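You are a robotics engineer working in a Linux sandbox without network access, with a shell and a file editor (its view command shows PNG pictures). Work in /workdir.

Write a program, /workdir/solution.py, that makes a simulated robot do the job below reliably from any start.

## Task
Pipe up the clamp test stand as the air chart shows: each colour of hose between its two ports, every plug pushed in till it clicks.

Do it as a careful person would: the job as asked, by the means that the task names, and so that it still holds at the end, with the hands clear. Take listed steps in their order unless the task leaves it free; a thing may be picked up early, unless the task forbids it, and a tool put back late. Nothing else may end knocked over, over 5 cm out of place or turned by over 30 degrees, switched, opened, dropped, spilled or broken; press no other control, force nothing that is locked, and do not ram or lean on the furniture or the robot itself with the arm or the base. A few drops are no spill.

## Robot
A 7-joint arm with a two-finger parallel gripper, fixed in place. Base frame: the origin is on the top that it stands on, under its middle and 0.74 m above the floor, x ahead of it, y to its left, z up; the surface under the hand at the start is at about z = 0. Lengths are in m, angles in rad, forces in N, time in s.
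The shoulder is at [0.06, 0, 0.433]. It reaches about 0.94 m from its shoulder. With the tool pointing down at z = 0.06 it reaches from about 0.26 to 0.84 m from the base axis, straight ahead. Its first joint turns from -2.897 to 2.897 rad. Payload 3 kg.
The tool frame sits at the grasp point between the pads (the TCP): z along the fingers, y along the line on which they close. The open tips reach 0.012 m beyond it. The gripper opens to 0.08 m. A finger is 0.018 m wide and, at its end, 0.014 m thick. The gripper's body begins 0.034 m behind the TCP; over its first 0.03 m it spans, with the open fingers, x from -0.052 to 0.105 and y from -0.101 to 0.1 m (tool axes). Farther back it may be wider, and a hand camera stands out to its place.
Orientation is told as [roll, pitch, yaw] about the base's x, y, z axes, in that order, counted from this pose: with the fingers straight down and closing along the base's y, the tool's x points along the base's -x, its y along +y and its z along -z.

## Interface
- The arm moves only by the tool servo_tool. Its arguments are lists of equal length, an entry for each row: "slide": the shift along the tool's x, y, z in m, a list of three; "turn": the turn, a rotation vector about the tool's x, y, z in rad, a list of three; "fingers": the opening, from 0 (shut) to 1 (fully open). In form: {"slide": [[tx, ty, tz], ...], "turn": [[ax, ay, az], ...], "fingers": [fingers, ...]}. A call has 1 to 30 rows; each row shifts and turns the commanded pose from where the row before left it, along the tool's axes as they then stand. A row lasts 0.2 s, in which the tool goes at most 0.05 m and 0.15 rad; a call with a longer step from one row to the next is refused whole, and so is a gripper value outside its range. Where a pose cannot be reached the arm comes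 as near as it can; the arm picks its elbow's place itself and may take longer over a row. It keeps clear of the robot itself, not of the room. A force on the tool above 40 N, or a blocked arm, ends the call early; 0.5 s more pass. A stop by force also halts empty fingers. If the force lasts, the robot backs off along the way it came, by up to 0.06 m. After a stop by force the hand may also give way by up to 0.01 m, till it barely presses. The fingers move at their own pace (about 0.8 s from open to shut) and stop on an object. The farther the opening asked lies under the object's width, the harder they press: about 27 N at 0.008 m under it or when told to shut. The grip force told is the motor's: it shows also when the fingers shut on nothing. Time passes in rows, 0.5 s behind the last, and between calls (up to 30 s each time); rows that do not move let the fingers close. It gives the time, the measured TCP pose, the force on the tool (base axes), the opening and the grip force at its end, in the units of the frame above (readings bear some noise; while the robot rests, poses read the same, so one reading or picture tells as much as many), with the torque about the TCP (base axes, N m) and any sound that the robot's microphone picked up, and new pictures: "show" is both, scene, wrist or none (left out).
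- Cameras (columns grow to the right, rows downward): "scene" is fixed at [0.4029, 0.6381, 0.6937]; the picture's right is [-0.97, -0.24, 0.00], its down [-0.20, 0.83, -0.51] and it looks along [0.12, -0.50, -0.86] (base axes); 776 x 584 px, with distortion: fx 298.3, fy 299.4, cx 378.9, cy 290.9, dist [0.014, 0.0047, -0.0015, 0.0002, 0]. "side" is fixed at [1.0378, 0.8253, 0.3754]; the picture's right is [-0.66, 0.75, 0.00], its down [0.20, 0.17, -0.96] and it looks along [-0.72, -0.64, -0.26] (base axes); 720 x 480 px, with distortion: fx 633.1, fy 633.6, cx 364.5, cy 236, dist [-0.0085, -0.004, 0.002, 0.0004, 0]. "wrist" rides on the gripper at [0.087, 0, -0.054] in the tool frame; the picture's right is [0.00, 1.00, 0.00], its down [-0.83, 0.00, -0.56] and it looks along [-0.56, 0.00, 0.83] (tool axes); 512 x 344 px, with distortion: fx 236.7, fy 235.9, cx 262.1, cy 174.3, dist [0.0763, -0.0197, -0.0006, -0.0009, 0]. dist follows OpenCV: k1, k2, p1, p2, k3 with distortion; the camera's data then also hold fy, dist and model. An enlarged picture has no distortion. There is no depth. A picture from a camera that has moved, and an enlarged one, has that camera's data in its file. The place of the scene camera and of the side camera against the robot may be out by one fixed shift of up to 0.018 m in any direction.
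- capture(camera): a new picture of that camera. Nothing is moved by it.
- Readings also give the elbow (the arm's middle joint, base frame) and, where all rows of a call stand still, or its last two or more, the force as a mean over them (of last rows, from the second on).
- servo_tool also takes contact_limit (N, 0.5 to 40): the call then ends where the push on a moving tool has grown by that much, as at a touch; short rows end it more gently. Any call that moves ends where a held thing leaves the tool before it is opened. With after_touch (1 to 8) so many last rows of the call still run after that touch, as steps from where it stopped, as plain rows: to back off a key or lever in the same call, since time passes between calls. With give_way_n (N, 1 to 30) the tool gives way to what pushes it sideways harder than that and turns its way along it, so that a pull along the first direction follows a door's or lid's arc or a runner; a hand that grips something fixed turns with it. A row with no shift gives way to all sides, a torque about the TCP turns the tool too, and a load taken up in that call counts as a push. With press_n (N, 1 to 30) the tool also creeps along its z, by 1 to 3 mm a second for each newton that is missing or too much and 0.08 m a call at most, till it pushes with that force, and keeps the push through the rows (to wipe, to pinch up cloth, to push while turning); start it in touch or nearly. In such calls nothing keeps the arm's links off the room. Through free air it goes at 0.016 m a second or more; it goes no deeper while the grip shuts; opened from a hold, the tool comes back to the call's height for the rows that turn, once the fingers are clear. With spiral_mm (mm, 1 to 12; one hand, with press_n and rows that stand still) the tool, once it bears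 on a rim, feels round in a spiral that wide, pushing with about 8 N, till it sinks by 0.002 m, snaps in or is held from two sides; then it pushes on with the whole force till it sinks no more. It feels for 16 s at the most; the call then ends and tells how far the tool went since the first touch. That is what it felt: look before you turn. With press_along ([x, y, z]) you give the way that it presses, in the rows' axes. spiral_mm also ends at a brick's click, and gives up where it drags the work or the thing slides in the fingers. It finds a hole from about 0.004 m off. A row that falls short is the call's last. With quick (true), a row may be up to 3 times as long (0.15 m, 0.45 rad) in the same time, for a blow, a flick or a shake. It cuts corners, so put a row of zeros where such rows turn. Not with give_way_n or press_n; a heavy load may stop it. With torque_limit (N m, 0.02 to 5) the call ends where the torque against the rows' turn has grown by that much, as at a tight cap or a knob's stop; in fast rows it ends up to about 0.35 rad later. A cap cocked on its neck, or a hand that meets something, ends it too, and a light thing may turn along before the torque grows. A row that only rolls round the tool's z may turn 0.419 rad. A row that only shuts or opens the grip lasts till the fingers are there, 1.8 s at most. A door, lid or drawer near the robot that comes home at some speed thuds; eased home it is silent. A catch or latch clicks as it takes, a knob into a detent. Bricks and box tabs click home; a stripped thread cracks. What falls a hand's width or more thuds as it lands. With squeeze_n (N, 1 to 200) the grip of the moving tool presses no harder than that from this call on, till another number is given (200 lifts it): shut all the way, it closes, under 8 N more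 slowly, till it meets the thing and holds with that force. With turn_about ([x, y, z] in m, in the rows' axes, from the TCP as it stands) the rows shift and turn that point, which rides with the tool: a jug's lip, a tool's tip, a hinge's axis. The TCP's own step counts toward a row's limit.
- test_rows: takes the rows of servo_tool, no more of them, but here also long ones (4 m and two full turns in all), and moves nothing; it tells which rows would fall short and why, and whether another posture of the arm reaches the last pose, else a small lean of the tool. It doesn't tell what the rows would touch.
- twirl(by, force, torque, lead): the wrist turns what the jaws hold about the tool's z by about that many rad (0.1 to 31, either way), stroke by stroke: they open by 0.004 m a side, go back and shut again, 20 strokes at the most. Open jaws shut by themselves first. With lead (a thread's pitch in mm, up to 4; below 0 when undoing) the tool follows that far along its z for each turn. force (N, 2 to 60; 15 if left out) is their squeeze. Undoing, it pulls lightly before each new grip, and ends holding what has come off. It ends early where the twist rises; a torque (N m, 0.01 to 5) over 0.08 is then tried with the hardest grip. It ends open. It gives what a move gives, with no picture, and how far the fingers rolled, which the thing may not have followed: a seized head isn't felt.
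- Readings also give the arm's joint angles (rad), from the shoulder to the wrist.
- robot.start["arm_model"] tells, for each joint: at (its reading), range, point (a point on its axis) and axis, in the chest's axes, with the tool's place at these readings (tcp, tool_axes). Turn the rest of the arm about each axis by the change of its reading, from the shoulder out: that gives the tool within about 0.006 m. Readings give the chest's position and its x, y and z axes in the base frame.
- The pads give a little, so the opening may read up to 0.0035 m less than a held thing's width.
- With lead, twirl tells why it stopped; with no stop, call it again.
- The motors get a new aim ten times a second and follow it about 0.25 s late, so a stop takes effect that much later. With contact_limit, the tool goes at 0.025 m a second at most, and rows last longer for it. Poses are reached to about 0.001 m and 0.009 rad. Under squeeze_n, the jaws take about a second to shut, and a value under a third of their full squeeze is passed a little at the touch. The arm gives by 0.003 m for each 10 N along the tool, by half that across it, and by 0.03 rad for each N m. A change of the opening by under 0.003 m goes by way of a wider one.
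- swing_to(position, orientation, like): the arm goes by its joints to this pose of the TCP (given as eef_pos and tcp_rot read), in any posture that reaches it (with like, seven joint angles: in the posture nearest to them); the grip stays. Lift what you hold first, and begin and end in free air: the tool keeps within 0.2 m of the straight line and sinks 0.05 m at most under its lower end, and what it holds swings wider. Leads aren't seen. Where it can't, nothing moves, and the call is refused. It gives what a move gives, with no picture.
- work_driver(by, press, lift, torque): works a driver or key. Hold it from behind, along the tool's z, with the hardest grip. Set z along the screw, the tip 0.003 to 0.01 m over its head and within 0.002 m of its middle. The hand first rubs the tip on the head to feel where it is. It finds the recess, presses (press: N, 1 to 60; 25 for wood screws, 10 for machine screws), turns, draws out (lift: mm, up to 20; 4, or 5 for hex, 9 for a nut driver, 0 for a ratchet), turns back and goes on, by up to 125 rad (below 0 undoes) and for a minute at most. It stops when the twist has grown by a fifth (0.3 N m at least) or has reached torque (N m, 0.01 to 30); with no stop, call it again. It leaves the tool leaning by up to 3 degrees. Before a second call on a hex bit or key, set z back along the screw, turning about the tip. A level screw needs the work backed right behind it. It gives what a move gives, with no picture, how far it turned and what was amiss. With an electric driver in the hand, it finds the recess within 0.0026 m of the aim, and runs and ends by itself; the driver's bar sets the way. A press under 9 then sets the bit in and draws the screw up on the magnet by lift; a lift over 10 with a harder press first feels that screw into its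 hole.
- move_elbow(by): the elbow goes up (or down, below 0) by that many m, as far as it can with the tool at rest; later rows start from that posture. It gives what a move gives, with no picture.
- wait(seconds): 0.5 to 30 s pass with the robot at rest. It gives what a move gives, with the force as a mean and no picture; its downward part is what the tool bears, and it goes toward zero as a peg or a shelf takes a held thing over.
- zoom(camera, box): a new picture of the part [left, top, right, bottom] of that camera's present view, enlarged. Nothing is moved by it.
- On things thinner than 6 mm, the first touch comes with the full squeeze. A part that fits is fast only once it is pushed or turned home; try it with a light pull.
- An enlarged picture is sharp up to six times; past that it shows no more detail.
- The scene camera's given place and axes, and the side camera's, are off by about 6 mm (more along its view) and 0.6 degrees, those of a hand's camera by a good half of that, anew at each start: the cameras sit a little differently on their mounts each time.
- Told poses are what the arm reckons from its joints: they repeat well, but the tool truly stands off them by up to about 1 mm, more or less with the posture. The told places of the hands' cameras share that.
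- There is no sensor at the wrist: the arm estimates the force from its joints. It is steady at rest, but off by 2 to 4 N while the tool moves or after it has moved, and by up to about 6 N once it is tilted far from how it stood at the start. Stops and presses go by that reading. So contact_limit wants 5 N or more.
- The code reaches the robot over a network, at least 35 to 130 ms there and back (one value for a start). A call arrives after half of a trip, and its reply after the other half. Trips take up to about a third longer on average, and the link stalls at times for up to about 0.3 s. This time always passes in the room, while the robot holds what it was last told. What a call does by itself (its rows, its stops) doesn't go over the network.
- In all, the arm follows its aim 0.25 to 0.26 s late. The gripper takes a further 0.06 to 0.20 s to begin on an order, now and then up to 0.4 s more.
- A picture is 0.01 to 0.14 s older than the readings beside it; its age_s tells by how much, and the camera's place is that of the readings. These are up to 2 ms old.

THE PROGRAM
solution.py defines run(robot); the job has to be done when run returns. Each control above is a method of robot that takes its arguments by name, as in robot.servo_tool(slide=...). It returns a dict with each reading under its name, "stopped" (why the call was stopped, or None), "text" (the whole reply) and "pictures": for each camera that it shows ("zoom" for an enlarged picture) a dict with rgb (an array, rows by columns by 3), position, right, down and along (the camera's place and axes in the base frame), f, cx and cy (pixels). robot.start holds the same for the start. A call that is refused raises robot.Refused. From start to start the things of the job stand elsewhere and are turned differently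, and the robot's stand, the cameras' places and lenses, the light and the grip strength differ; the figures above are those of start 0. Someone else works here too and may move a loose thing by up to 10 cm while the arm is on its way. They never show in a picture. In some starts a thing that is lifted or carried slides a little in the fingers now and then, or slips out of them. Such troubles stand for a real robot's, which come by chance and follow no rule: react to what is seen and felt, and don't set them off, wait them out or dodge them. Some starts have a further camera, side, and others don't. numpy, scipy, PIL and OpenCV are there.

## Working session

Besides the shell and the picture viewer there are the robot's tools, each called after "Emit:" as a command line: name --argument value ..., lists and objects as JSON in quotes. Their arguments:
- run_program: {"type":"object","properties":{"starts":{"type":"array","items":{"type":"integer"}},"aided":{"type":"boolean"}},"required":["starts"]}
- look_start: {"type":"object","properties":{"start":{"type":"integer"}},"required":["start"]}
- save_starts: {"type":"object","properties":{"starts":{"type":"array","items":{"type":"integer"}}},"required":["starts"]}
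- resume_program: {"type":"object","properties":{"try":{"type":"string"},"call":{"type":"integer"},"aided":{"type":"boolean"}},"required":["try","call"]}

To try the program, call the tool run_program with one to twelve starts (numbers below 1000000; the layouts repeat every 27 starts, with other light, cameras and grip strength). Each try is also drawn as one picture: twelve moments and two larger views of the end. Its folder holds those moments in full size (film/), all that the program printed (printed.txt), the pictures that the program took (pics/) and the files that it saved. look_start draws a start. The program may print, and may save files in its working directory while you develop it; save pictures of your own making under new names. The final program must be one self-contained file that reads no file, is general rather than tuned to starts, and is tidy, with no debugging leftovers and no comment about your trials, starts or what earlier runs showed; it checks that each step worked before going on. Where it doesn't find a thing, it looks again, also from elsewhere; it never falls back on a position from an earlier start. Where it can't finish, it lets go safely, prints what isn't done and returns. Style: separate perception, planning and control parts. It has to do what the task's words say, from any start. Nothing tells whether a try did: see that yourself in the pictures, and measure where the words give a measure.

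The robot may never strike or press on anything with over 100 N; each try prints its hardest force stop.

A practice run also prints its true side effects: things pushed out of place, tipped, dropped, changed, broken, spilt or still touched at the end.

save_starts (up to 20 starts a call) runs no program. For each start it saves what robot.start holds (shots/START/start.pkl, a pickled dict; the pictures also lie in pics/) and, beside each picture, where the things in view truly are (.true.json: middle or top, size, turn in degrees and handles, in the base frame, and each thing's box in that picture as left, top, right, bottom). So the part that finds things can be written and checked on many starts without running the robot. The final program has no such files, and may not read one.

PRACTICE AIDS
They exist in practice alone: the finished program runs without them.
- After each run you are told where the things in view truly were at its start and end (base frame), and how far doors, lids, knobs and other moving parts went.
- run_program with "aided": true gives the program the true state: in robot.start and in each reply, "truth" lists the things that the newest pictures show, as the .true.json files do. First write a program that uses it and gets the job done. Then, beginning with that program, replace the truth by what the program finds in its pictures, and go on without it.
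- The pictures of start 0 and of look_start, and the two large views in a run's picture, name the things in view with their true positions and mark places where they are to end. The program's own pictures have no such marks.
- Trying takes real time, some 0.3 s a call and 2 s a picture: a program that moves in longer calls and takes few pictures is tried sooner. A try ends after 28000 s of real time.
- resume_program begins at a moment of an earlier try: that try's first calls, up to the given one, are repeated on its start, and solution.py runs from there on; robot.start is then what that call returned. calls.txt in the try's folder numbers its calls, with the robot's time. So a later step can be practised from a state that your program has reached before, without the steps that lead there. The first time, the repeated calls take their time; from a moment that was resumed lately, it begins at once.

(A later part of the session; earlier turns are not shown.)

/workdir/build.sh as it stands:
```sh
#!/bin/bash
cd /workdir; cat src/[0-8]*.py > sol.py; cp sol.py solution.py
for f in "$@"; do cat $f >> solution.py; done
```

```bash
cd /workdir && cat src/32_job.py
```

```text
# Places for the camera: (eye, heading, lean), about the searched spot or in the stand's frame.
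SEARCH_VIEWS = (((-0.12, 0.0, 0.42), 180, 20), ((0.0, 0.04, 0.42), 270, 32), ((0.16, -0.02, 0.42), 360, 24))
VALVE_VIEWS = (((-0.04, 0.02, 0.22), 180, 15), ((0.06, 0.02, 0.22), 360, 15))
CHART_VIEWS = (((0.0, 0.10, 0.36), 270, 78), ((0.10, 0.06, 0.34), 265, 75), ((-0.08, 0.06, 0.34), 275, 75))
BENCH_VIEWS = (((-0.07, 0.03, 0.52), 270, 22), ((0.11, 0.03, 0.52), 270, 22), ((0.0, 0.21, 0.52), 270, 40))
VIEW_SHIFTS = ((0.0, 0.0, 0.0), (0.05, 0.03, -0.03), (0.02, 0.06, 0.04))

# How firmly a fit keeps to what is known: shifts along, and turns about, the camera's axes.
LYING = (50, 50, 400, 20, 3, 3)
LOOSELY_HELD = (100, 100, 100, 8, 8, 8)
STILL_HELD = (300, 300, 6000, 200, 8, 30)
FIXED = (300, 600, 2500, 1e4, 1e4, 1e4)

# A picture tells least about a plug's distance from the camera, so that is varied when it meets the rim.
DEPTH_GUESSES = (0.0, 0.0017, -0.0017, 0.0033, -0.0033)
MOST_STEPS = 40


def needed(choice, what):
    if choice is None:
        raise Setback(f"there is no {what}")
    return choice


class Job:
    """Runs the whole job, one grasp at a time, with a new look before each."""

    def __init__(self, robot):
        self.arm = Arm(robot)
        self.stand = self.cast = self.piping = self.finder = self.planner = None
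        self.latched = set()        # ports whose plug has clicked in
        self.tried = []             # grasps that brought no plug home since the last one did
        self.held = None            # the plug in the hand, in the tool's frame

    # ---- looking ------------------------------------------------------------

    def find_stand(self):
        arm = self.arm
        for side in (15, 30, 5, 45):
            spot = 0.47 * heading_vector(float(side))
            pictures = [picture for eye, heading, lean in SEARCH_VIEWS
                        for picture in arm.wide_pictures(spot + eye, heading, lean)]
            found = locate_stand(pictures)
            if found:
                break
        else:
            raise Setback("the test stand was not found")
        self.stand, arm.mount = found
        arm.kinematics.stand = self.stand
        self.cast = colour_cast(pictures, self.stand)
        for eye, heading, lean in VALVE_VIEWS:
            pose = pose_with_eye(self.stand.to_base(eye), heading, lean)
            arm.travel(pose, via=[arm.pose.at_height(CARRY_HEIGHT), pose.at_height(CARRY_HEIGHT)])
            arm.stay()
            pictures.append(arm.close_picture(self.stand.to_base(PORT_TOPS[:5]), 0.02))
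        self.stand, arm.mount = locate_stand(pictures) or found
        arm.shift(UP * 0.1)

    def view(self, eye, heading, lean):
        return View(self.arm.wide_pictures(self.stand.to_base(eye), heading, lean), self.cast)

    def find_piping(self):
        for place in CHART_VIEWS:
            self.piping = read_chart(self.view(*place))
            if self.piping:
                self.finder = HoseFinder(self.stand, self.piping)
                return
        raise Setback("the air chart could not be read")

    def survey(self, shift):
        views = [self.view(np.add(eye, shift), *turn) for eye, *turn in BENCH_VIEWS]
        self.latched -= self.finder.open_ports(views)
        self.planner = Planner(self.arm.kinematics, self.stand, self.piping, self.finder.find(views, self.latched))

    def plug_fitter(self, plug, border):
        return EdgeFitter(self.arm.close_picture(plug.point(np.array([-PLUG_HALF, PLUG_HALF])), border), plug_edges)

    def examine_lying(self, plug, colour):
        """The exact pose of a plug under the hand."""
        fitter = self.plug_fitter(plug, 0.012)
        plug, quality = fitter.fit(variants(plug, range(-15, 16, 3), (0,), (0, 30)), 0.009, LYING)
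        if quality < 0.45 or collar_colour(fitter.picture, plug, self.cast) != colour:
            raise Setback("the plug is not where it was seen")
        return plug

    def examine_held(self, fitter, trust):
        """Measure how the plug sits in the fingers; it counts as moved if that fits better by `trust`."""
        plug = self.held.carried_by(self.arm.aim)
        kept, kept_quality = fitter.fit([plug], 0.001, STILL_HELD)
        moved, quality = fitter.fit(variants(plug, (0,), range(-24, 25, 8), (0, 15, 30, 45)), 0.008, LOOSELY_HELD)
        if max(quality, kept_quality) < 0.48:
            raise Setback("the plug is not properly in the fingers")
        self.held = (moved if quality > kept_quality + trust else kept).within(self.arm.aim)

    # ---- taking and laying --------------------------------------------------

    def approach(self, pose):
        self.arm.travel(pose, LOOK_HEIGHT, [pose.at_height(max(CARRY_HEIGHT, pose.tip[2] + 0.1))])

    def take_plug(self, grasp):
        arm = self.arm
        arm.set_opening(0.05)
        self.approach(grasp.pose)
        arm.stay()
        plug = self.examine_lying(grasp.plug, grasp.colour)
        exact = cheapest([other for other in self.planner.plug_grasps(grasp.colour, plug)
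                          if abs(other.pose.heading - grasp.pose.heading) < 45])
        if exact is None:
            raise Setback("there is no room to take the plug")
        arm.opening = PICK_OPENING
        arm.glide(exact.pose.frame.shifted(UP * 0.02), speed=0.04, rest=1)
        if not 0.0115 < arm.grip(exact.pose.frame) < 0.0175:
            raise Setback("the fingers did not close on one plug")
        arm.holding = 0.008
        seen = plug.within(arm.aim)
        self.held = Part(seen.centre * (1, 0, 1), unit(seen.axis * (1, 0, 1)), unit(np.cross((0, 1, 0), seen.axis)))
        arm.shift(UP * 0.07, speed=0.06, rest=1)
        self.examine_held(self.plug_fitter(self.held.carried_by(arm.aim), 0.006), trust=-0.03)

    def take_hose(self, grasp):
        arm = self.arm
        arm.set_opening(grasp.opening)
        self.approach(grasp.pose)
        if arm.grip(grasp.pose.frame) < 0.001:
            raise Setback("the fingers missed the hose")
        arm.holding = 0.0008

    def find_landing(self, colour, anchor, farthest, near):
        landings = self.planner.landings(colour, anchor, farthest, near, self.planner.hoses[colour].ports)
        return needed(cheapest(landings), "place to lay the plug")

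    def draw_out(self, grasp):
        """Bring the end of a pinched hose to the open bench, gently, as it may be caught."""
        begun = self.planner.hoses[grasp.colour].ports
        landing = self.find_landing(grasp.colour, grasp.hold.root, 0.31 if begun else 0.39,
                                    self.stand.origin if begun else grasp.pose.tip)
        for pose in self.planner.way_to_draw_out(grasp, landing):
            self.arm.glide(pose.frame, contact_limit=11)
            if np.linalg.norm(self.arm.force) > 12:
                raise Setback("the hose is caught")

    def lay_out(self, grasp, plug, over):
        """Lift the hose by the held plug, slowly lest it swing, and lay its other plug on the open bench."""
        arm, planner = self.arm, self.planner
        far_end = planner.far_end(grasp.colour, grasp.pose.tip)
        lifted = planner.aloft(0.2 * arm.pose.tip + 0.8 * far_end, over.heading, 0.34)
        arm.travel(lifted, via=[arm.pose.at_height(max(arm.pose.tip[2], 0.16))])
        for share in (0.0, 0.5, 1.0):
            arm.glide(lifted.toward(over, share).at_height(HANG_DROP + 0.05).frame, speed=0.05)
        arm.glide(over.frame.shifted(UP * 0.015), speed=0.03)
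        arm.shift(UP * -0.02, speed=0.005)
        arm.shift(-0.08 * plug.axis - 0.05 * UP, speed=0.04)

    def straighten(self, slack, taut):
        self.arm.travel(slack, via=[self.arm.pose.at_height(0.2)])
        self.arm.glide(taut.frame, rest=4, contact_limit=7)
        self.arm.glide(slack.frame, speed=0.05)

    def set_down(self, grasp):
        """Lay the held plug back on the open bench."""
        arm, planner = self.arm, self.planner
        root = planner.far_end(grasp.colour, grasp.pose.tip)
        pose = self.find_landing(grasp.colour, root, TETHER, self.stand.origin).pose
        between = arm.pose.toward(pose, 0.5)
        arm.travel(pose, LOOK_HEIGHT, [arm.pose.at_height(0.18), planner.aloft(between.tip, between.heading, 0.2),
                                       pose.at_height(0.16)])
        arm.glide(pose.frame.shifted(UP * 0.004), contact_limit=8)

    def let_go(self):
        """Open the fingers, draw them out backward and raise the hand."""
        arm = self.arm
        self.held = None
        arm.set_opening(min(max(RELEASE_OPENING, arm.reading["grip_width"] + 0.007), FULL_OPENING))
        if arm.pose.lean < -10:
            arm.shift(-0.03 * arm.aim.axes[:, 2], speed=0.04)
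            arm.shift(-0.05 * arm.aim.axes[:, 2])
        arm.shift(UP * max(0.3 - arm.aim.origin[2], 0))

    # ---- plugging in --------------------------------------------------------

    def sight(self, port, heading):
        """From a picture of both plug and port, the pose that seats the one in the other."""
        arm = self.arm
        arm.stay()
        top = Part(self.planner.port(port), UP, heading_vector(heading))
        picture = arm.close_picture(np.array([top.point(-0.012), arm.aim.to_base(self.held.point(-PLUG_HALF))]), 0.003)
        self.examine_held(EdgeFitter(picture, plug_edges), trust=0.1)
        seen, quality = EdgeFitter(picture, port_edges).fit([top], 0.003, FIXED)
        credible = quality > 0.35 and abs(seen.centre[2] - top.centre[2]) < 0.0015
        return seat_pose(self.held, (seen if credible else top).centre, heading)

    def enter(self, seat):
        """Lower the plug's stem into the hole; gives how far over its seat it came to rest."""
        arm = self.arm
        arm.glide(seat.shifted(UP * (STEM + 0.003)), speed=0.02, rest=1)
        arm.glide(seat.shifted(UP * 0.007), speed=0.008, contact_limit=9)
        return arm.measured().origin[2] - seat.origin[2]

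    def push_home(self, seat, idle):
        """Push till the plug clicks, then on to its shoulder, and ease off by feel so as not to pull it."""
        arm = self.arm
        arm.glide(seat.shifted(UP * -0.002), speed=0.008)
        arm.creep(-0.002, 3, lambda: not arm.clicked and arm.force[2] < idle + 20)
        firm = max(idle + 14, arm.force[2] + 2)
        arm.creep(-0.0015, 3, lambda: arm.clicked and arm.force[2] < firm)
        arm.creep(0.0012, 7, lambda: arm.force[2] > idle + 6)

    def insert(self, colour, port, heading):
        """From just over the port, get the plug to click in."""
        arm, planner = self.arm, self.planner
        arm.clicked = False
        misses = 0
        for _ in range(len(DEPTH_GUESSES) + 2):
            seat = self.sight(port, heading)
            seat = seat.shifted(DEPTH_GUESSES[misses % len(DEPTH_GUESSES)] * heading_vector(heading))
            if not planner.is_clear(colour, seat, port, arm.angles):
                raise Setback("the plug has moved too far in the fingers")
            idle = arm.force[2]
            height = self.enter(seat.frame)
            in_hole, on_hose = height < STEM - 0.0035, height > STEM + 0.0012
            if in_hole:
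                self.push_home(seat.frame, idle)
            if arm.clicked:
                return
            arm.glide(seat.frame.shifted(UP * SIGHT_HEIGHT), speed=0.02)
            if in_hole or on_hose:
                for pose in planner.way_to_sweep(colour, seat, port, arm.angles, on_hose):
                    arm.glide(pose.frame, speed=0.015, contact_limit=9)
            else:
                misses += 1
        raise Setback(f"the plug did not go into {port}")

    def plug_in(self, grasp):
        """Put the held plug into the next port of its hose."""
        arm, planner, colour = self.arm, self.planner, grasp.colour
        port = planner.ports_to_fill(colour)[0]
        if planner.hoses[colour].ports:
            pose = needed(planner.second_seat(colour, self.held, port, arm.pose), f"way to {port}")
            poses = planner.straightening(colour, self.held, arm.pose)
            if poses:
                self.straighten(*poses)
            way = planner.way_to_port(colour, arm.pose, pose)
        else:
            pose, plug, over = needed(planner.first_seat(colour, self.held, port), f"way to {port}")
            self.lay_out(grasp, plug, over)
            way = [planner.aloft(plug.point(-0.11), heading, 0.3) for heading in (over.heading, pose.heading)]
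        arm.travel(pose, SIGHT_HEIGHT, way + [pose.at_height(0.2)])
        self.insert(colour, port, pose.heading)
        self.latched.add(port)
        self.tried.clear()

    # ---- the whole job ------------------------------------------------------

    def choose(self):
        """Look the bench over, from other places too if need be; None when all is done."""
        for shift in VIEW_SHIFTS:
            self.arm.set_opening(FULL_OPENING)
            self.survey(shift)
            if len(self.latched) == len(PORTS):
                return None
            grasp = self.planner.next_grasp(self.tried)
            if grasp:
                return grasp
        raise Setback("no hose that is still to do can be taken")

    def handle(self, grasp):
        self.tried.append(grasp)
        try:
            if grasp.plug:
                self.take_plug(grasp)
                self.plug_in(grasp)
            else:
                self.take_hose(grasp)
                self.draw_out(grasp)
        except Setback as setback:
            print(f"With the {grasp.colour} hose: {setback}.")
            if grasp.plug and self.arm.holding:
                with suppress(Setback):
                    self.set_down(grasp)
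        finally:
            self.let_go()

    def work(self):
        self.find_stand()
        self.find_piping()
        for _ in range(MOST_STEPS):
            grasp = self.choose()
            if grasp is None:
                return
            self.handle(grasp)


def run(robot):
    job = Job(robot)
    try:
        job.work()
    except Setback as setback:
        print(f"Stopped: {setback}.")
    missing = [port for port in PORTS if port not in job.latched]
    print(f"Not done: no plug in {', '.join(missing)}." if missing else "All ten plugs have clicked in.")
```

```bash
cd /workdir && cat src/00_head.py src/22_plan.py
```

```text
"""Pipe up the clamp test stand as its air chart shows.

The plugs lie flat and the ports face up.  So a plug is taken with the hand
leaning 45 degrees over its hose and put in with the hand leaning 45 degrees
the other way; in both poses the hand camera sees the plug from the side.

Parts: known shapes, perception, planning, control.  Units are m, N and, for
the hand's heading and lean, degrees.
"""
import itertools
from contextlib import suppress
from dataclasses import dataclass, replace
from functools import lru_cache

import cv2
import numpy as np
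from scipy import ndimage
from scipy.optimize import least_squares, linear_sum_assignment
from scipy.sparse.csgraph import connected_components, dijkstra, minimum_spanning_tree
from scipy.spatial import cKDTree
from scipy.spatial.transform import Rotation

# =============================================================================
# Known shapes.  The stand's frame lies on the bench under the middle valve
# port, x along the row of valve ports and y toward the bench's front edge.
# =============================================================================

UP = np.array([0.0, 0.0, 1.0])
COLOURS = ("red", "blue", "black", "green", "yellow")

PORTS = {
    "valve SUPPLY": (0.084, 0.0, 0.0585),
    "valve GRIP": (0.042, 0.0, 0.0585),
    "valve FREE": (0.0, 0.0, 0.0585),
    "valve LIFT": (-0.042, 0.0, 0.0585),
    "valve DROP": (-0.084, 0.0, 0.0585),
    "regulator AIR": (0.212, 0.006, 0.0585),
    "clamp CLOSE": (0.143, -0.086, 0.0705),
    "clamp OPEN": (0.232, -0.086, 0.0705),
    "pin unit UP": (-0.153, -0.061, 0.0705),
    "pin unit DOWN": (-0.242, -0.061, 0.0705),
}
PORT_TOPS = np.array(list(PORTS.values()))
PORT_RADIUS = 0.009
# A hose at one of these ports is in the hand's way at the others.
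CROWDS = {"clamp CLOSE": {"clamp OPEN"}, "regulator AIR": {"clamp OPEN", "clamp CLOSE"},
          "pin unit UP": {"pin unit DOWN"}}

# Boxes are (x from, x to, y from, y to, z from, z to).
PLATE = (-0.328, 0.328, -0.116, 0.047, 0.0, 0.010)
FITTINGS = (
    (-0.108, 0.108, -0.018, 0.034, 0.0, 0.042),     # valve block
    (-0.096, 0.054, -0.086, -0.018, 0.0, 0.050),    # solenoids
    (0.192, 0.276, -0.006, 0.038, 0.0, 0.042),      # regulator
    (0.244, 0.276, 0.0, 0.032, 0.0, 0.066),         # its knob
    (0.126, 0.249, -0.099, -0.053, 0.0, 0.054),     # clamp cylinder
    (0.249, 0.290, -0.096, -0.056, 0.0, 0.078),     # clamp head
    (0.270, 0.330, -0.085, -0.067, 0.07, 0.110),    # clamp lever
    (-0.259, -0.136, -0.073, -0.029, 0.0, 0.054),   # pin unit
    (-0.320, -0.259, -0.063, -0.037, 0.0, 0.045),   # its pin
    (0.276, 0.345, -0.005, 0.024, 0.0, 0.032),      # supply line
    (0.328, 0.360, -0.400, 0.005, 0.0, 0.024),
)
UNDER_LEVER = (0.285, 0.42, -0.20, -0.06, 0.0, 0.20)     # a hose seen here may have slipped under it
ROUND_LEVER = ((0.40, 0.03, 0.18), (0.38, -0.05, 0.28), (0.24, -0.02, 0.34))
BENCH_FRONT = 0.28                  # the bench's edge, in the stand's frame
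CHART_FRONT = -0.12                 # the chart's foot stays behind the plate
ELBOW_LIMIT = -0.26                 # farther back, the elbow nears the wall and its lamp
STAND_BULK = (-0.26, 0.33, -0.20, 0.02, 0.0, 0.09)      # all that the wrist has to stay over

# The robot's own mounting, in the base frame.
ROBOT_MOUNT = (
    (-0.24, 0.150, -0.18, 0.236, 0.0, 0.101),       # platform
    (-0.14, 0.135, -0.10, 0.150, 0.0, 0.30),        # foot
    (-0.23, -0.13, 0.09, 0.190, 0.1, 1.0),          # camera pole
)

# A plug, measured from its middle toward its nose.
PLUG_HALF = 0.0225
PLUG_REST = 0.007                   # height of its axis when it lies flat
SHOULDER = 0.0095                   # the face that seats on the port
STEM = PLUG_HALF - SHOULDER
COLLAR_AT = -0.015
HEX_RADIUS = 0.00804
HEX_SPAN = (-0.00745, 0.0087)
HOSE_LENGTH = 0.40
HOSE_RADIUS = 0.002

# The hand, in the tool's frame.  Its blocks run between two rectangles (x from, to, y from, to, z).
HAND_CAMERA = np.array([0.087, 0.0, -0.054])
FULL_OPENING = 0.08
ELBOW_RADIUS, WRIST_RADIUS = 0.09, 0.05
WRIST_SPAN = np.array([-0.01, 0.03, 0.07])      # along the sixth joint's axis
HAND_BLOCKS = (
    ((-0.018, 0.018, -0.101, 0.101, -0.034), (-0.028, 0.028, -0.101, 0.101, -0.107)),   # body
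    ((-0.052, -0.030, -0.016, 0.016, -0.045), (-0.052, -0.030, -0.016, 0.016, -0.081)),  # cable box
    ((0.094, 0.096, -0.012, 0.012, -0.049), (0.074, 0.108, -0.012, 0.012, -0.066)),     # camera
    ((0.074, 0.108, -0.012, 0.012, -0.066), (0.020, 0.070, -0.012, 0.012, -0.100)),     # its stalk
    ((-0.044, 0.044, -0.044, 0.044, -0.107), (-0.044, 0.044, -0.044, 0.044, -0.160)),   # wrist
)


def unit(v):
    return v / np.linalg.norm(v, axis=-1, keepdims=True)


def rotation(vector):
    return Rotation.from_rotvec(vector).as_matrix()


def heading_vector(degrees):
    a = np.radians(degrees)
    return np.stack([np.cos(a), np.sin(a), np.zeros_like(a)], -1)


def heading_of(v):
    return np.degrees(np.arctan2(v[..., 1], v[..., 0]))


def box_distance(points, boxes):
    """Distance of points from the nearest of some boxes."""
    x, y, z = np.moveaxis(np.asarray(points), -1, 0).copy()
    return np.sqrt(np.min([(x - x.clip(x0, x1)) ** 2 + (y - y.clip(y0, y1)) ** 2 + (z - z.clip(z0, z1)) ** 2
                           for x0, x1, y0, y1, z0, z1 in boxes], axis=0))


@dataclass
class Frame:
    """A place and three axes (the columns of `axes`)."""
    origin: np.ndarray
    axes: np.ndarray

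    def to_base(self, points):
        return np.asarray(points) @ self.axes.T + self.origin

    def to_local(self, points):
        return (np.asarray(points) - self.origin) @ self.axes

    def shifted(self, by):
        return Frame(self.origin + by, self.axes)


@dataclass
class Part:
    """A plug or a port: its middle, its axis and a mark of its roll."""
    centre: np.ndarray
    axis: np.ndarray
    flat: np.ndarray

    def moved(self, step):
        turn = rotation(step[3:])
        return Part(self.centre + step[:3], turn @ self.axis, turn @ self.flat)

    def within(self, frame):
        return Part(frame.to_local(self.centre), self.axis @ frame.axes, self.flat @ frame.axes)

    def carried_by(self, frame):
        return Part(frame.to_base(self.centre), frame.axes @ self.axis, frame.axes @ self.flat)

    def point(self, along):
        return self.centre + np.multiply.outer(along, self.axis)


def post_distance(points, tops):
    """Distance of points from the nearest of some posts as thick as a port."""
    offset = np.asarray(points)[..., None, :] - tops
    sideways = np.hypot(offset[..., 0], offset[..., 1]) - PORT_RADIUS
    return np.hypot(np.maximum(sideways, 0), np.maximum(offset[..., 2], 0)).min(-1)


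# ---- room for the hand ------------------------------------------------------

def block_surface(near, far, spacing):
    """Points on the faces of a block of the hand."""
    nx, ny, nz = (int(abs(size) / spacing) + 2 for size in (far[1] - far[0], far[3] - far[2], far[4] - near[4]))
    grid = np.array([plane_grid(np.linspace(x0, x1, nx), np.linspace(y0, y1, ny), z)
                     for x0, x1, y0, y1, z in np.linspace(near, far, nz)])
    outside = np.ones(grid.shape[:3], bool)
    outside[1:-1, 1:-1, 1:-1] = False
    return grid[outside]


@lru_cache
def finger_shape(opening):
    """All that the fingers sweep as they close from an opening on a plug."""
    finger = block_surface((-0.009, 0.009, 0.006, opening / 2 + 0.014, 0.012),
                           (-0.011, 0.011, 0.006, opening / 2 + 0.029, -0.034), 0.003)
    return cKDTree(np.concatenate([finger, finger * (1, -1, 1)]))


BODY_SHAPE = cKDTree(np.concatenate([block_surface(*block, 0.006) for block in HAND_BLOCKS]))


class Room:
    """What stands and lies in the way of the hand when it handles one hose."""

    def __init__(self, stand, hoses, colour):
        self.stand = stand
        self.filled = set().union(*(hose.ports for hose in hoses.values()))
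        self.strands = np.concatenate([hose.points for other, hose in hoses.items() if other != colour])
        plugs = [plug.point(np.array([-0.015, -0.005, 0.005, 0.014]))
                 for other, hose in hoses.items() if other != colour for plug in hose.plugs]
        self.plugs = np.reshape(plugs, (-1, 3))

    def _gap(self, points, spared):
        tops = [top + UP * 0.036 * (port in self.filled) for port, top in PORTS.items() if port != spared]
        local = self.stand.to_local(points)
        low = points[:, 2] < 0.125
        gaps = (points[:, 2], 0.9 * (local[:, 1] - CHART_FRONT + 0.45 * local[:, 2]),
                box_distance(local[low], (PLATE,) + FITTINGS), post_distance(local[low], tops),
                box_distance(points, ROBOT_MOUNT) - 0.002)
        return min(gap.min(initial=0.03) for gap in gaps)

    def gaps(self, pose, opening, spared=None):
        """How far the fingers, and the rest of the hand, stay from all fixed things."""
        frame = pose.frame
        return np.array([self._gap(frame.to_base(shape.data), spared)
                         for shape in (finger_shape(opening), BODY_SHAPE)])

    def crowding(self, pose, opening):
        """0 with all other hoses and plugs well clear, 1 or more where the hand would touch one."""
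        def overlap(shape, points, radius):
            gap = shape.query(pose.frame.to_local(points), distance_upper_bound=0.02)[0].min(initial=1.0)
            return np.clip((radius + 0.004 - gap) / 0.004, 0, 1.3)

        fingers = finger_shape(opening)
        return (overlap(fingers, self.strands, HOSE_RADIUS) ** 2 + 0.2 * overlap(BODY_SHAPE, self.strands, 0.004)
                + 2 * overlap(fingers, self.plugs, 0.006) ** 2 + 2 * overlap(BODY_SHAPE, self.plugs, 0.005) ** 2)

    def elbow_room(self, place):
        """Distance from a place to the nearest other hose or plug."""
        return np.linalg.norm(np.concatenate([self.strands, self.plugs]) - place, axis=1).min(initial=1.0)

    def raised_clear(self, pose):
        while np.any(self.gaps(pose, PICK_OPENING) < (0.004, 0.008)) and pose.tip[2] < 0.4:
            pose = pose.shifted(UP * 0.005)
        return pose


# ---- choices ----------------------------------------------------------------

PICK_OPENING = 0.026
PINCH_OPENING = 0.018
RELEASE_OPENING = 0.022
GRIP_BEHIND = 0.008         # the hand holds a plug this far behind its middle
LOOK_HEIGHT = 0.04          # from this far over a grasp, the hand looks and goes straight down
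SIGHT_HEIGHT = 0.024        # the same over a port
WHOLE_LENGTH = HOSE_LENGTH + 2 * PLUG_HALF      # from one plug's tail to the other's nose
HANG_DROP, HANG_BACK = 0.402, 0.055             # where the other nose hangs, from a hand with a plug
TETHER = 0.29               # a free plug is dragged along once it is this far from the other's port
TAUT_BEND = 0.022           # radius of the bends at the ends of a hose that is just taut
CARRY_HEIGHT = 0.24
PINCH_COST = 4.0
# Pinches as (skew to the hose, lean, how much less the fingers open): the plain ones, then the awkward ones.
PINCH_STYLES = (list(itertools.product((0, -30, 30), (0, 25), (0.0,))),
                list(itertools.product((-15, 15), (0, 25, 45), (0.0,))) + [(-40, 45, 0.0), (40, 45, 0.0)],
                list(itertools.product((0, -15, 15, -30, 30), (0, 35), (0.005,))))


@dataclass
class Hold:
    """A place on a hose, the way and the length from there to the end to be moved, and the end that stays."""
    place: np.ndarray
    way: np.ndarray
    root: np.ndarray
    tail: float

    @property
    def on_plug(self):
        return self.tail < 2 * PLUG_HALF


@dataclass
class Grasp:
    """A way to take a plug for plugging in, or else to pinch a hold and draw the hose's end into the open."""
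    cost: float
    colour: str
    pose: Pose
    plug: Part = None
    hold: Hold = None
    turn: float = 0.0           # the hand's heading against the hold's way
    opening: float = PICK_OPENING


def shortfall(value, wanted):
    return np.clip(1 - value / wanted, 0, None) ** 2


def tip_drop(lean):
    """How far the fingers' lowest corner is under the grasp point."""
    return 0.012 * np.cos(np.radians(lean)) + 0.009 * abs(np.sin(np.radians(lean)))


def grasp_pose(plug, heading, lean, rise):
    tilt = np.degrees(np.arcsin(plug.axis[2]))
    above = np.cross(plug.axis, heading_vector(heading + 90.0))
    pose = Pose(plug.point(-GRIP_BEHIND) + rise * above, heading, lean + tilt)
    return pose.at_height(max(pose.tip[2], tip_drop(pose.lean) + 0.001))


def seat_pose(held, port, heading):
    lean = -np.degrees(np.arctan2(held.axis[0], held.axis[2]))
    return Pose(port + UP * SHOULDER - tool_axes(heading, lean) @ held.centre, heading, lean)


def withdrawn(pose, by):
    return pose.shifted(-by * pose.frame.axes[:, 2])


def windings(heading):
    """The values of a heading that the wrist may be wound to."""
    return [value for value in heading % 360 + np.array([0.0, 360.0]) if value < 470]


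def lengths_along(points, start):
    """Length of hose from the point nearest to `start` to each of its points."""
    gaps = np.linalg.norm(points[:, None] - points, axis=2)
    links = np.maximum(gaps * (gaps < 0.012), minimum_spanning_tree(gaps).toarray())
    offsets = np.linalg.norm(points - start, axis=1)
    return dijkstra(links, directed=False, indices=offsets.argmin()) + offsets.min()


def winding_cost(root, start, seat):
    """How much a rooted hose is twisted, or wound round the hand, as its end is carried to a seat."""
    before = nearest_turn(heading_of(start.tip - root), start.heading)
    after = nearest_turn(heading_of(seat.tip - root), before)
    return (abs(seat.heading - start.heading - 2 * (after - before)) / 200
            + (max(abs(seat.heading - after) - 150, 0) / 60) ** 2)


def crossing_cost(root, seat):
    """How much the hand at a seat stands between the plug and the hose's root."""
    return 4 * shortfall(abs(nearest_turn(heading_of(root - seat.tip), seat.heading) - seat.heading), 100)


def cheapest(grasps):
    return min(grasps, key=lambda grasp: grasp.cost, default=None)


class Planner:
    """Chooses grasps, places and ways for the hoses as they were last seen."""

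    def __init__(self, kinematics, stand, piping, hoses):
        self.kinematics, self.stand, self.piping, self.hoses = kinematics, stand, piping, hoses
        self.rooms = {colour: Room(stand, hoses, colour) for colour in COLOURS}
        self.last_seats = lru_cache(self._last_seats)

    def port(self, name):
        return self.stand.to_base(PORTS[name])

    def ports_to_fill(self, colour):
        """The empty ports of a hose, in the order in which to fill them: the valve's last."""
        return [port for port in reversed(self.piping[colour]) if port not in self.hoses[colour].ports]

    def _reachable(self, grasps, above=LOOK_HEIGHT):
        """The grasps that the arm can take, dearer near its limits."""
        if not grasps:
            return []
        margins = self.kinematics.solve([grasp.pose for grasp in grasps], above)[1]
< truncated lines 360-368 >
...cost(self, colour, root, pose, lean):
        """How much dearer than need be the seat of a hose's second plug gets if it is taken so."""
        least = min((seat.cost + crossing_cost(root, seat.pose) for seat in self.last_seats(colour, 45)), default=0)
        return min([seat.cost + crossing_cost(root, seat.pose) + winding_cost(root, pose, seat.pose) - least
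                    for seat in self.last_seats(colour, lean)] + [PINCH_COST + 1])

    # ---- what to take -------------------------------------------------------

    def plug_grasps(self, colour, plug):
        room, grasps = self.rooms[colour], []
        for heading, skew, lean, rise in itertools.product(
                windings(heading_of(plug.axis)), (0, -12, 12), (45, 41, 37), (0.009, 0.012)):
            pose = grasp_pose(plug, heading + skew, lean, rise)
            fingers, body = room.gaps(pose, PICK_OPENING)
            if fingers > 0.0003 and body > 0.003:
                cost = (2 * room.crowding(pose, PICK_OPENING) + 4 * shortfall(body, 0.009)
                        + 0.07 * abs(skew) + 0.15 * (45 - lean) + 250 * (rise - 0.009))
                if self.hoses[colour].ports:
                    cost += self._onward_cost(colour, self.roots(colour)[0], pose, lean)
                grasps.append(Grasp(cost, colour, pose, plug))
        return self._reachable(grasps)

    def roots(self, colour):
        """Where the hose is fast, or else both of its ends."""
        hose = self.hoses[colour]
        if hose.ports:
            return [self.port(min(hose.ports)) + UP * (SHOULDER + PLUG_HALF)]
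        if len(hose.points) == 0:
            return [self.stand.origin]
        end = hose.points[lengths_along(hose.points, hose.points[0]).argmax()]
        return [end, hose.points[lengths_along(hose.points, end).argmax()]]

    def _whole_length(self, hose, lengths):
        """How far it is from a hose's root to its far nose, given the lengths to its points."""
        for plug in hose.plugs:
            gaps = np.linalg.norm(hose.points - plug.point(-PLUG_HALF), axis=1)
            to_nose = lengths[gaps.argmin()] + gaps.min() + 2 * PLUG_HALF
            if to_nose > lengths.max():
                return to_nose
        return max(WHOLE_LENGTH, min(lengths.max(), 0.44) + 0.035)

    def far_end(self, colour, place):
        return max(self.roots(colour), key=lambda end: np.linalg.norm(end - place))

    def _holds(self, colour):
        """The places for a pinch on a hose and on its plugs."""
        hose = self.hoses[colour]
        for plug in hose.plugs:
            yield Hold(plug.point(-GRIP_BEHIND), plug.axis, self.far_end(colour, plug.centre), PLUG_HALF + GRIP_BEHIND)
        for root in self.roots(colour) if len(hose.points) else []:
            lengths = lengths_along(hose.points, root)
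            tails = self._whole_length(hose, lengths) - lengths
            for k in np.unique(lengths // 0.015, return_index=True)[1]:
                near = np.linalg.norm(hose.points - hose.points[k], axis=1) < 0.012
                if near.sum() >= 5 and 0.055 < tails[k] < (0.27 if hose.ports else 0.34):
                    way = unit((lengths[near] - lengths[near].mean()) @ hose.points[near] + 1e-12)
                    yield Hold(hose.points[near].mean(0), way, root, tails[k])

    def _pinch_pose(self, colour, hold, heading, lean, opening):
        """The fingers as far past a hold as they go without touching anything else; or None."""
        collars = np.reshape([plug.point(COLLAR_AT) for plug in self.hoses[colour].plugs if not hold.on_plug], (-1, 3))
        floors = np.array([0.0, PLATE[5], hold.place[2] - HOSE_RADIUS * (1 + hold.on_plug)])
        for tips in np.unique(np.clip(floors + 0.0013, hold.place[2] - 0.007, floors[-1] + 0.0014)):
            pose = Pose(hold.place, heading, lean).at_height(tips + tip_drop(lean))
            if (np.all(self.rooms[colour].gaps(pose, opening) > (0.001, 0.004))
                    and np.all(finger_shape(opening).query(pose.frame.to_local(collars))[0] > 0.012)):
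                return pose
        return None

    def pinches(self, colour):
        """Ways to take a hose just to move it, the nearer to a free end the better; awkward ones if need be."""
        holds = [hold for hold in self._holds(colour) if abs(hold.way[2]) < 0.8]
        grasps = []
        for styles in PINCH_STYLES:
            found = []
            for hold, turn, (skew, lean, narrower) in itertools.product(holds, (0, 180), styles):
                opening = (PICK_OPENING if hold.on_plug else PINCH_OPENING) - narrower
                heading = nearest_turn(heading_of(hold.way) + turn + skew, 275)
                pose = self._pinch_pose(colour, hold, heading, lean, opening)
                if pose and (abs(skew) + 3000 * narrower < 20 or not hold.on_plug):
                    cost = (PINCH_COST + 10 * (hold.tail - 0.03) + 3 * self.rooms[colour].crowding(pose, opening)
                            + 0.02 * lean + abs(skew) / 60 + 300 * narrower + 1.0 * (turn == 0))
                    found.append(Grasp(cost, colour, pose, None, hold, turn + skew, opening))
            grasps += self._reachable(sorted(found, key=lambda grasp: grasp.cost)[:200])
            if grasps and cheapest(grasps).cost < PINCH_COST + 3:
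                break
        return grasps

    def next_grasp(self, tried):
        """The best grasp to go on with, shunning those `tried` in vain; None if there is none.

        A hose that is begun is finished first, and upper hoses go before lower ones.
        """
        counts = {colour: len(hose.ports) for colour, hose in self.hoses.items()}
        empty = set(PORTS) - self.rooms[COLOURS[0]].filled
        delays = {colour: 0 for colour in COLOURS if counts[colour] == 1}
        for colour in [colour for colour in COLOURS if counts[colour] == 0]:
            delays[colour] = (10 + 2 * sum(counts[other] == 0 for other in self.hoses[colour].under)
                              + 15 * sum(len(CROWDS.get(port, set()) & empty) for port in self.piping[colour]))

        def weighed(grasp):
            alike = [other for other in tried
                     if other.colour == grasp.colour and (other.plug is None) == (grasp.plug is None)]
            vain = sum(0.8 + 1.5 * (np.linalg.norm(other.pose.tip - grasp.pose.tip) < 0.025) for other in alike)
            return replace(grasp, cost=grasp.cost + delays[grasp.colour] + vain)

        grasps = [weighed(grasp) for colour in delays for plug in self.hoses[colour].plugs
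                  for grasp in self.plug_grasps(colour, plug)]
        for colour in sorted(delays, key=delays.get):
            if not grasps or cheapest(grasps).cost > PINCH_COST + delays[colour]:
                grasps += map(weighed, self.pinches(colour))
        return cheapest(grasps)

    # ---- where to put it ----------------------------------------------------

    def landings(self, colour, anchor, farthest, near, rooted):
        """Ways for a plug to lie on the open bench, easy to take, its hose leading to the anchor."""
        room, grasps = self.rooms[colour], []
        spots = plane_grid(np.r_[-0.30:0.36:0.025], np.r_[0.13:0.215:0.02], PLUG_REST).reshape(-1, 3)
        for local, bend in itertools.product(spots, (0, -20, 20)):
            place = self.stand.to_base(local)
            slack = farthest - np.linalg.norm((place - anchor)[:2])
            plug = Part(place, heading_vector(heading_of(place - anchor) + bend), UP)
            for heading in windings(heading_of(plug.axis)) if 0 < slack < 0.1 else []:
                pose = grasp_pose(plug, heading, 45, 0.009)
                cost = (3 * shortfall(room.elbow_room(place), 0.045) + 4 * abs(local[1] - 0.16) + 0.05 * abs(bend)
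                        + 10 * slack + 5 * abs(local[0] - self.stand.to_local(near)[0]))
                grasps.append(Grasp(cost, colour, pose, plug))
        grasps = self._reachable(grasps)
        for grasp in grasps if rooted else []:
            grasp.cost += self._onward_cost(colour, anchor, grasp.pose, 45)
        for skew in (-18, 18) if grasps else ():
            poses = [replace(grasp.pose, heading=grasp.pose.heading + skew).shifted(-0.015 * grasp.plug.axis)
                     for grasp in grasps]
            for grasp, pose, margin in zip(grasps, poses, self.kinematics.solve(poses)[1]):
                grasp.cost += shortfall(max(margin, 0), 0.2) + shortfall(room.gaps(pose, PICK_OPENING)[1], 0.008)
        return grasps

    def is_clear(self, colour, pose, port, angles):
        """Whether fingers, hand and arm get to a pose at a port from the posture just over it."""
        return (pose.tip[2] - tip_drop(pose.lean) > self.port(port)[2] - 0.001
                and self.rooms[colour].gaps(pose, RELEASE_OPENING, port).min() > 0
                and self.kinematics.settle(angles[None], [pose], 5)[1][0] > -0.05)

    def seats(self, colour, held, port):
        """The ways to hold the plug home in the port."""
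        room, seats = self.rooms[colour], []
        for seat in self._reachable([Grasp(0.0, colour, seat_pose(held, self.port(port), heading))
                                     for heading in np.r_[40:200:4.0, 340:490:4.0]], SIGHT_HEIGHT):
            poses = [seat.pose.shifted(UP * -0.002)] + [withdrawn(seat.pose, by) for by in (0.015, 0.03, 0.08)]
            gap = min(room.gaps(pose, RELEASE_OPENING, port).min() for pose in poses)
            if gap > 0.002:
                seat.cost += 5 * shortfall(gap, 0.012) + room.crowding(seat.pose, RELEASE_OPENING)
                seats.append(seat)
        return seats

    def first_seat(self, colour, held, port):
        """For a hose's first plug: its seat, where the other lands, and the pose that hangs it there; or None.

        A hose that is bent double is twisted by twice the angle that its bend is swung round,
        so the hand hangs it with the heading that makes up for this.
        """
        options = []
        for seat, landing in itertools.product(self.seats(colour, held, port),
                                               self.landings(colour, self.port(port), TETHER, self.stand.origin, True)):
            swing = (heading_of(landing.plug.centre - self.port(port)) - seat.pose.heading) % 360 - 180
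            heading = seat.pose.heading + 2 * swing
            over = self.aloft(landing.plug.point(PLUG_HALF), heading, HANG_DROP)
            cost = seat.cost + landing.cost + abs(over.heading - heading) / 100 + 3 * shortfall(180 - abs(swing), 60)
            options.append((cost, seat.pose, landing.plug, over.shifted(HANG_BACK * heading_vector(over.heading))))
        return min(options, key=lambda option: option[0])[1:] if options else None

    def second_seat(self, colour, held, port, start):
        """The seat of a hose's second plug, the hand not across the hose nor twisting it much; or None."""
        root = self.roots(colour)[0]
        seats = self.seats(colour, held, port)
        for seat in seats:
            seat.cost += winding_cost(root, start, seat.pose) + crossing_cost(root, seat.pose)
        return cheapest(seats).pose if seats else None

    # ---- by which way -------------------------------------------------------

    def aloft(self, place, heading, height):
        """An easy pose with the fingers down, over the bench before the stand and near a place."""
        local = self.stand.to_local(place)
        tip = self.stand.to_base([local[0], np.clip(local[1], 0.07, 0.21), height])
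        shoulder = self.kinematics.points[0]
        span = np.array([0.34 if height < 0.4 else 0.28, 0.68])
        tip[0] = np.clip(tip[0], *(shoulder[0] + np.sqrt(np.maximum(span ** 2 - tip[1] ** 2, 0.01))))
        side = heading_of(tip - shoulder)
        return Pose(tip, np.clip(heading, side + 80, side + 370), 0.0)

    def straightening(self, colour, held, start):
        """A slack and a just taut pose that draw a rooted hose away from the robot; None if it is far from that.

        A hose keeps the arch behind its first plug, which could else come to rest on the platform.
        """
        root = self.roots(colour)[0]
        if box_distance(root, ROBOT_MOUNT) > 0.07:
            return None
        way = unit(np.array([0.62, 0.72, 0.3]))
        pose = Pose(np.zeros(3), 100.0 if start.heading < 240 else 380.0, 45.0)
        plug = held.carried_by(pose.frame)
        in_bends = sum(TAUT_BEND * (2 - np.linalg.norm(way + axis)) for axis in (UP, plug.axis))
        taut = pose.shifted(root + (HOSE_LENGTH - in_bends) * way - plug.point(-PLUG_HALF))
        return taut.shifted(-0.09 * way), taut

    def way_to_port(self, colour, start, seat):
        """Poses by which a hose's second plug is carried; the wrist is wound with the fingers down."""
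        way = [start.at_height(0.3)]
        if np.sum(box_distance(self.stand.to_local(self.hoses[colour].points), [UNDER_LEVER]) == 0) > 3:
            way = [start.at_height(0.16)] + [Pose(tip, start.heading, 0.0) for tip in self.stand.to_base(ROUND_LEVER)]
        for share in (0.25, 0.75) if abs(seat.heading - start.heading) > 120 else (0.5,):
            between = start.toward(seat, share)
            way.append(self.aloft(between.tip, between.heading, CARRY_HEIGHT))
        return [tethered(pose, self.roots(colour)[0], 0.31) for pose in way]

    def way_to_sweep(self, colour, seat, port, angles, from_aside):
        """Poses by which the plug's stem pushes a hose off the top of a port."""
        reach, low = PORT_RADIUS + 0.005, STEM + 0.0015
        first = -reach if from_aside else 0.0
        stations = ((first, SIGHT_HEIGHT), (first, low), (reach, low), (-reach, low), (0.0, SIGHT_HEIGHT))
        way = [seat.shifted(along * heading_vector(seat.heading) + UP * height) for along, height in stations]
        return [pose for pose in way if self.is_clear(colour, pose, port, angles)]

    def way_to_draw_out(self, grasp, landing):
        """Poses by which a pinched hose's end is lifted, hung over the landing place and laid down."""
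        begun = bool(self.hoses[grasp.colour].ports)
        height = max(grasp.hold.tail + 0.04, 0.14)
        heading = nearest_turn(landing.pose.heading + grasp.turn, grasp.pose.heading)
        over = self.aloft(landing.plug.point(PLUG_HALF), heading, height)
        low = replace(over, tip=landing.plug.point(PLUG_HALF - grasp.hold.tail) + UP * 0.023)
        lifted = self.aloft(grasp.pose.tip, grasp.pose.heading, max(height, 0.2 * begun))
        way = [grasp.pose.shifted(UP * 0.08), lifted, over, low]
        if begun:
            reach = 0.9 * (WHOLE_LENGTH - grasp.hold.tail) - 0.03
            way[1:] = [tethered(pose, grasp.hold.root, reach) for pose in way[1:]]
        return way[:1] + [self.rooms[grasp.colour].raised_clear(pose) for pose in way[1:]]


def tethered(pose, root, reach):
    offset = pose.tip - root
    return replace(pose, tip=root + offset * min(1, reach / np.linalg.norm(offset)))
```

```bash
cd /workdir && cat tails/debug.py ev.py; awk 'length>120' sol.py; python -m pyflakes sol.py 2>&1 | head
```

```text
# ---- debug tail
import pickle, time, traceback, os
np.set_printoptions(precision=4, suppress=True, linewidth=250)
_F = open('log.txt', 'w'); _N = [0]; _J = []; _CALLS=[0]
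def _log(*a):
    print('%6.1f c%d' % (_J[0].arm.reading['time_s'] if _J else 0, _CALLS[0]), *a, file=_F); _F.flush()
def _pd(p): return dict(rgb=cv2.imencode('.png', p.rgb.astype(np.uint8))[1], f=p.f, cx=p.middle[0], cy=p.middle[1], position=p.told.origin, right=p.told.axes[:, 0], down=p.told.axes[:, 1], along=p.told.axes[:, 2])
def _fmt(x):
    if isinstance(x, Pose): return 'Pose(%s h%.0f l%.1f)' % (x.tip, x.heading, x.lean)
    if isinstance(x, Part): return 'Part(%s %s)' % (x.centre, x.axis.round(3))
    if isinstance(x, Grasp): return 'Grasp(%.1f %s %s %s tail %.2f)' % (x.cost, x.colour, _fmt(x.pose), 'plug' if x.plug else 'PINCH', x.hold.tail if x.hold else 0)
    if isinstance(x, tuple): return ' '.join(_fmt(y) for y in x)
    if isinstance(x, (float, np.floating)): return '%.3f' % x
    if isinstance(x, (dict, list, Picture, Frame)) or callable(x): return '.'
    return str(x)
def _wrap(cls, name, before=False):
    f = getattr(cls, name)
    def g(self, *a, **k):
        if before: _log('>', name)
        try: r = f(self, *a, **k)
        except Setback as e:
            _log('!!', name, e); raise
        if not before: _log('<', name, _fmt(a), '->', _fmt(r))
        return r
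    setattr(cls, name, g)
for _n in ['take_plug', 'take_hose', 'lay_out', 'set_down', 'let_go', 'draw_out', 'plug_in']: _wrap(Job, _n, True)
for _n in ['sight', 'enter', 'find_landing']: _wrap(Job, _n)
for _n in ['next_grasp', 'first_seat', 'second_seat']: _wrap(Planner, _n)
_move0 = Arm._move
def _move(self, control, goal, **k):
    def c(**k):
        try: r = control(**k)
        except self.robot.Refused as e:
            _log('REFUSED', str(e)[:150], goal.origin, k.get('like') and np.round(k['like'],2)); raise
        _CALLS[0]+=1; self.reading = r; p = self.kinematics.pose_of(self.measured(), self.angles)
        off=np.linalg.norm(p.tip-goal.origin)
        _log('   ', 'swing' if 'like' in k else 'servo', r['eef_pos'], 'h%.0f l%.0f' % (p.heading, p.lean), 'F', r['ft_force'], 'w', r['grip_width'], ('ELBOW %s'%r['elbow'] if self.kinematics.stand is not None and self.kinematics.stand.to_local(r['elbow'])[1]<-.24 else ''), 'OFF %.3f'%off if off>.012 else '', 'STOP ' + str(r['stopped'])[:110] if r['stopped'] else '', *[l[:110] for l in r['text'].splitlines() if 'heard' in l or 'short' in l or 'reach' in l])
        return r
    return _move0(self, c, goal, **k)
Arm._move = _move
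def _truth(tag):
    arm=_J[0].arm
    if 'truth' in arm.robot.start:
        _CALLS[0]+=1; c=_J[0].tried[-1].colour
        for t in arm.robot.capture(camera='scene')['truth']:
            if t['name']==c+' air plug': _log('truth', tag, t['centre'], 'tool', (1000*arm.measured().to_local(t['centre'])).round(1), t.get('yaw'), t.get('tilt'))
_lay0=Job.lay_out
def _lay(self, *a):
    r=_lay0(self, *a); _truth('hang'); return r
Job.lay_out=_lay
_zoom0=Arm._zoom
def _zoom(self,box):
    _CALLS[0]+=1; return _zoom0(self,box)
Arm._zoom=_zoom
_fit0 = EdgeFitter.fit
def _fit(self, guesses, *a):
    part, q = _fit0(self, guesses, *a); p = self.picture; _N[0] += 1; arm = _J[0].arm
    im = p.rgb.astype(np.uint8)[:, :, ::-1].copy()
    for u, v in p.project(self.edges_of(part, p.eye)):
        m = (u + v) / 2; cv2.line(im, tuple(np.int32((u + m) * 8)), tuple(np.int32((v + m) * 8)), (255, 0, 255), 1, cv2.LINE_AA, 4)
    cv2.putText(im, '%d t%.0f q%.2f' % (_N[0], arm.reading['time_s'], q), (5, 20), 0, .6, (0, 255, 255), 2)
    cv2.imwrite('f%03d.jpg' % _N[0], im)
    h = part.within(arm.aim)
    _log('fit', _N[0], self.edges_of.__name__, 'q%.2f' % q, _fmt(part), 'moved', (part.centre - guesses[0].centre) * 1000, 'tool', (h.centre * 1000).round(1), 'ang %.1f %.1f' % (np.degrees(np.arctan2(h.axis[0], h.axis[2])), np.degrees(h.axis[1])))
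    pickle.dump(dict(pic=_pd(p), mount=arm.mount, kind=self.edges_of.__name__, part=vars(part), guess=vars(guesses[len(guesses)//2]), q=q, aim=vars(arm.aim), holding=arm.holding), open('f%03d.pkl' % _N[0], 'wb'))
    return part, q
EdgeFitter.fit = _fit
_T = []; _wide0 = Arm.wide_pictures
def _wide(self, *a):
    _T.append(_wide0(self, *a)); del _T[:-3]; return _T[-1]
Arm.wide_pictures = _wide
_find0 = HoseFinder.find; _S = [0]
def _find(self, views, latched):
    H = _find0(self, views, latched); v = views[-1]; _S[0] += 1
    BGR = dict(red=(0, 0, 255), blue=(255, 80, 0), black=(255, 0, 255), green=(0, 255, 0), yellow=(0, 255, 255))
    im = v.rgb[:, :, ::-1].astype(np.uint8).copy()
    cv2.putText(im, '%d t%.0f' % (_S[0], _J[0].arm.reading['time_s']), (160, 60), 0, 1.2, (0, 0, 255), 3)
    cv2.imwrite('r%02d.jpg' % _S[0], im)
    for c, h in H.items():
        for p, u in zip(h.points[::2], v.project(h.points[::2])): cv2.circle(im, tuple(np.int32(u)), 1, BGR[c], 1)
        for p in h.plugs:
            a, b = v.project(p.point(np.array([-.015, .0225]))); cv2.arrowedLine(im, tuple(np.int32(a)), tuple(np.int32(b)), (255, 255, 255), 2)
        if len(h.ports)<2: _log('survey', _S[0], c, len(h.points), h.ports or '', h.under or '', *['%s h%.0f t%.0f' % (p.centre.round(3), heading_of(p.axis), np.degrees(np.arcsin(p.axis[2]))) for p in h.plugs])
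    cv2.imwrite('s%02d.jpg' % _S[0], im)
    pickle.dump(dict(tiles=[[_pd(p) for p in t] for t in _T], mount=_J[0].arm.mount, stand=vars(self.stand), cast=_J[0].cast, latched=set(_J[0].latched)), open('s%02d.pkl' % _S[0], 'wb'))
    return H
HoseFinder.find = _find
_init0 = Job.__init__
def _init(self, robot):
    _init0(self, robot); _J.append(self)
Job.__init__ = _init
MOST_STEPS = 28
import sys,re,glob
# one line per step
for f in sorted(sum((glob.glob('runs/%s/log.txt'%p) for p in sys.argv[1:]),[])):
    out=[];n=0
    for l in open(f):
        m=re.search(r'survey (\d+)',l)
        if m:n=int(m[1])
        m=re.search(r'next_grasp.*Grasp\((\S+) (\w+) .*(plug|PINCH)',l)
        if m: out.append('%d:%s%s'%(n,m[2][:3],'~' if m[3]=='PINCH' else ''))
        elif '< enter' in l: out[-1]+='+' if 'True' in l else '-'
        elif 'heard' in l and out: out[-1]+='*' if 'snap' in l else '[thud]' if 'thud' in l else '[?]'
        elif '!!' in l and out and not out[-1].endswith(')'): out[-1]+='(%s)'%l.split('!! ')[1].strip()[:42]
        if out and ('passed its limit' in l): out[-1]+='[F40@%s]'%l.split()[1]
        if out and ('blocked' in l): out[-1]+='[BLK@%s]'%l.split()[1]
        if out and ('REFUSED' in l): out[-1]+='[REF@%s]'%l.split()[1]
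    print(f.split('/')[1],' '.join(out))
python3.13: No module named pyflakes
```

```bash
cd /workdir && sed -i "s/'+' if 'True' in l else '-'/'+' if ('True' in l or ('False' not in l and float(l.split()[-1])<0.0096)) else '-'/" ev.py && rm -rf src_v7 && cp -r src src_v7 && ./build.sh tails/debug.py && python -c "import sol" && df -h /workdir | tail -1 && free -m
```

```text
/dev/vda        252G   11G   71G  13% /
               total        used        free      shared  buff/cache   available
Mem:            3984         435        3438          13         365        3549
Swap:              0           0           0
```

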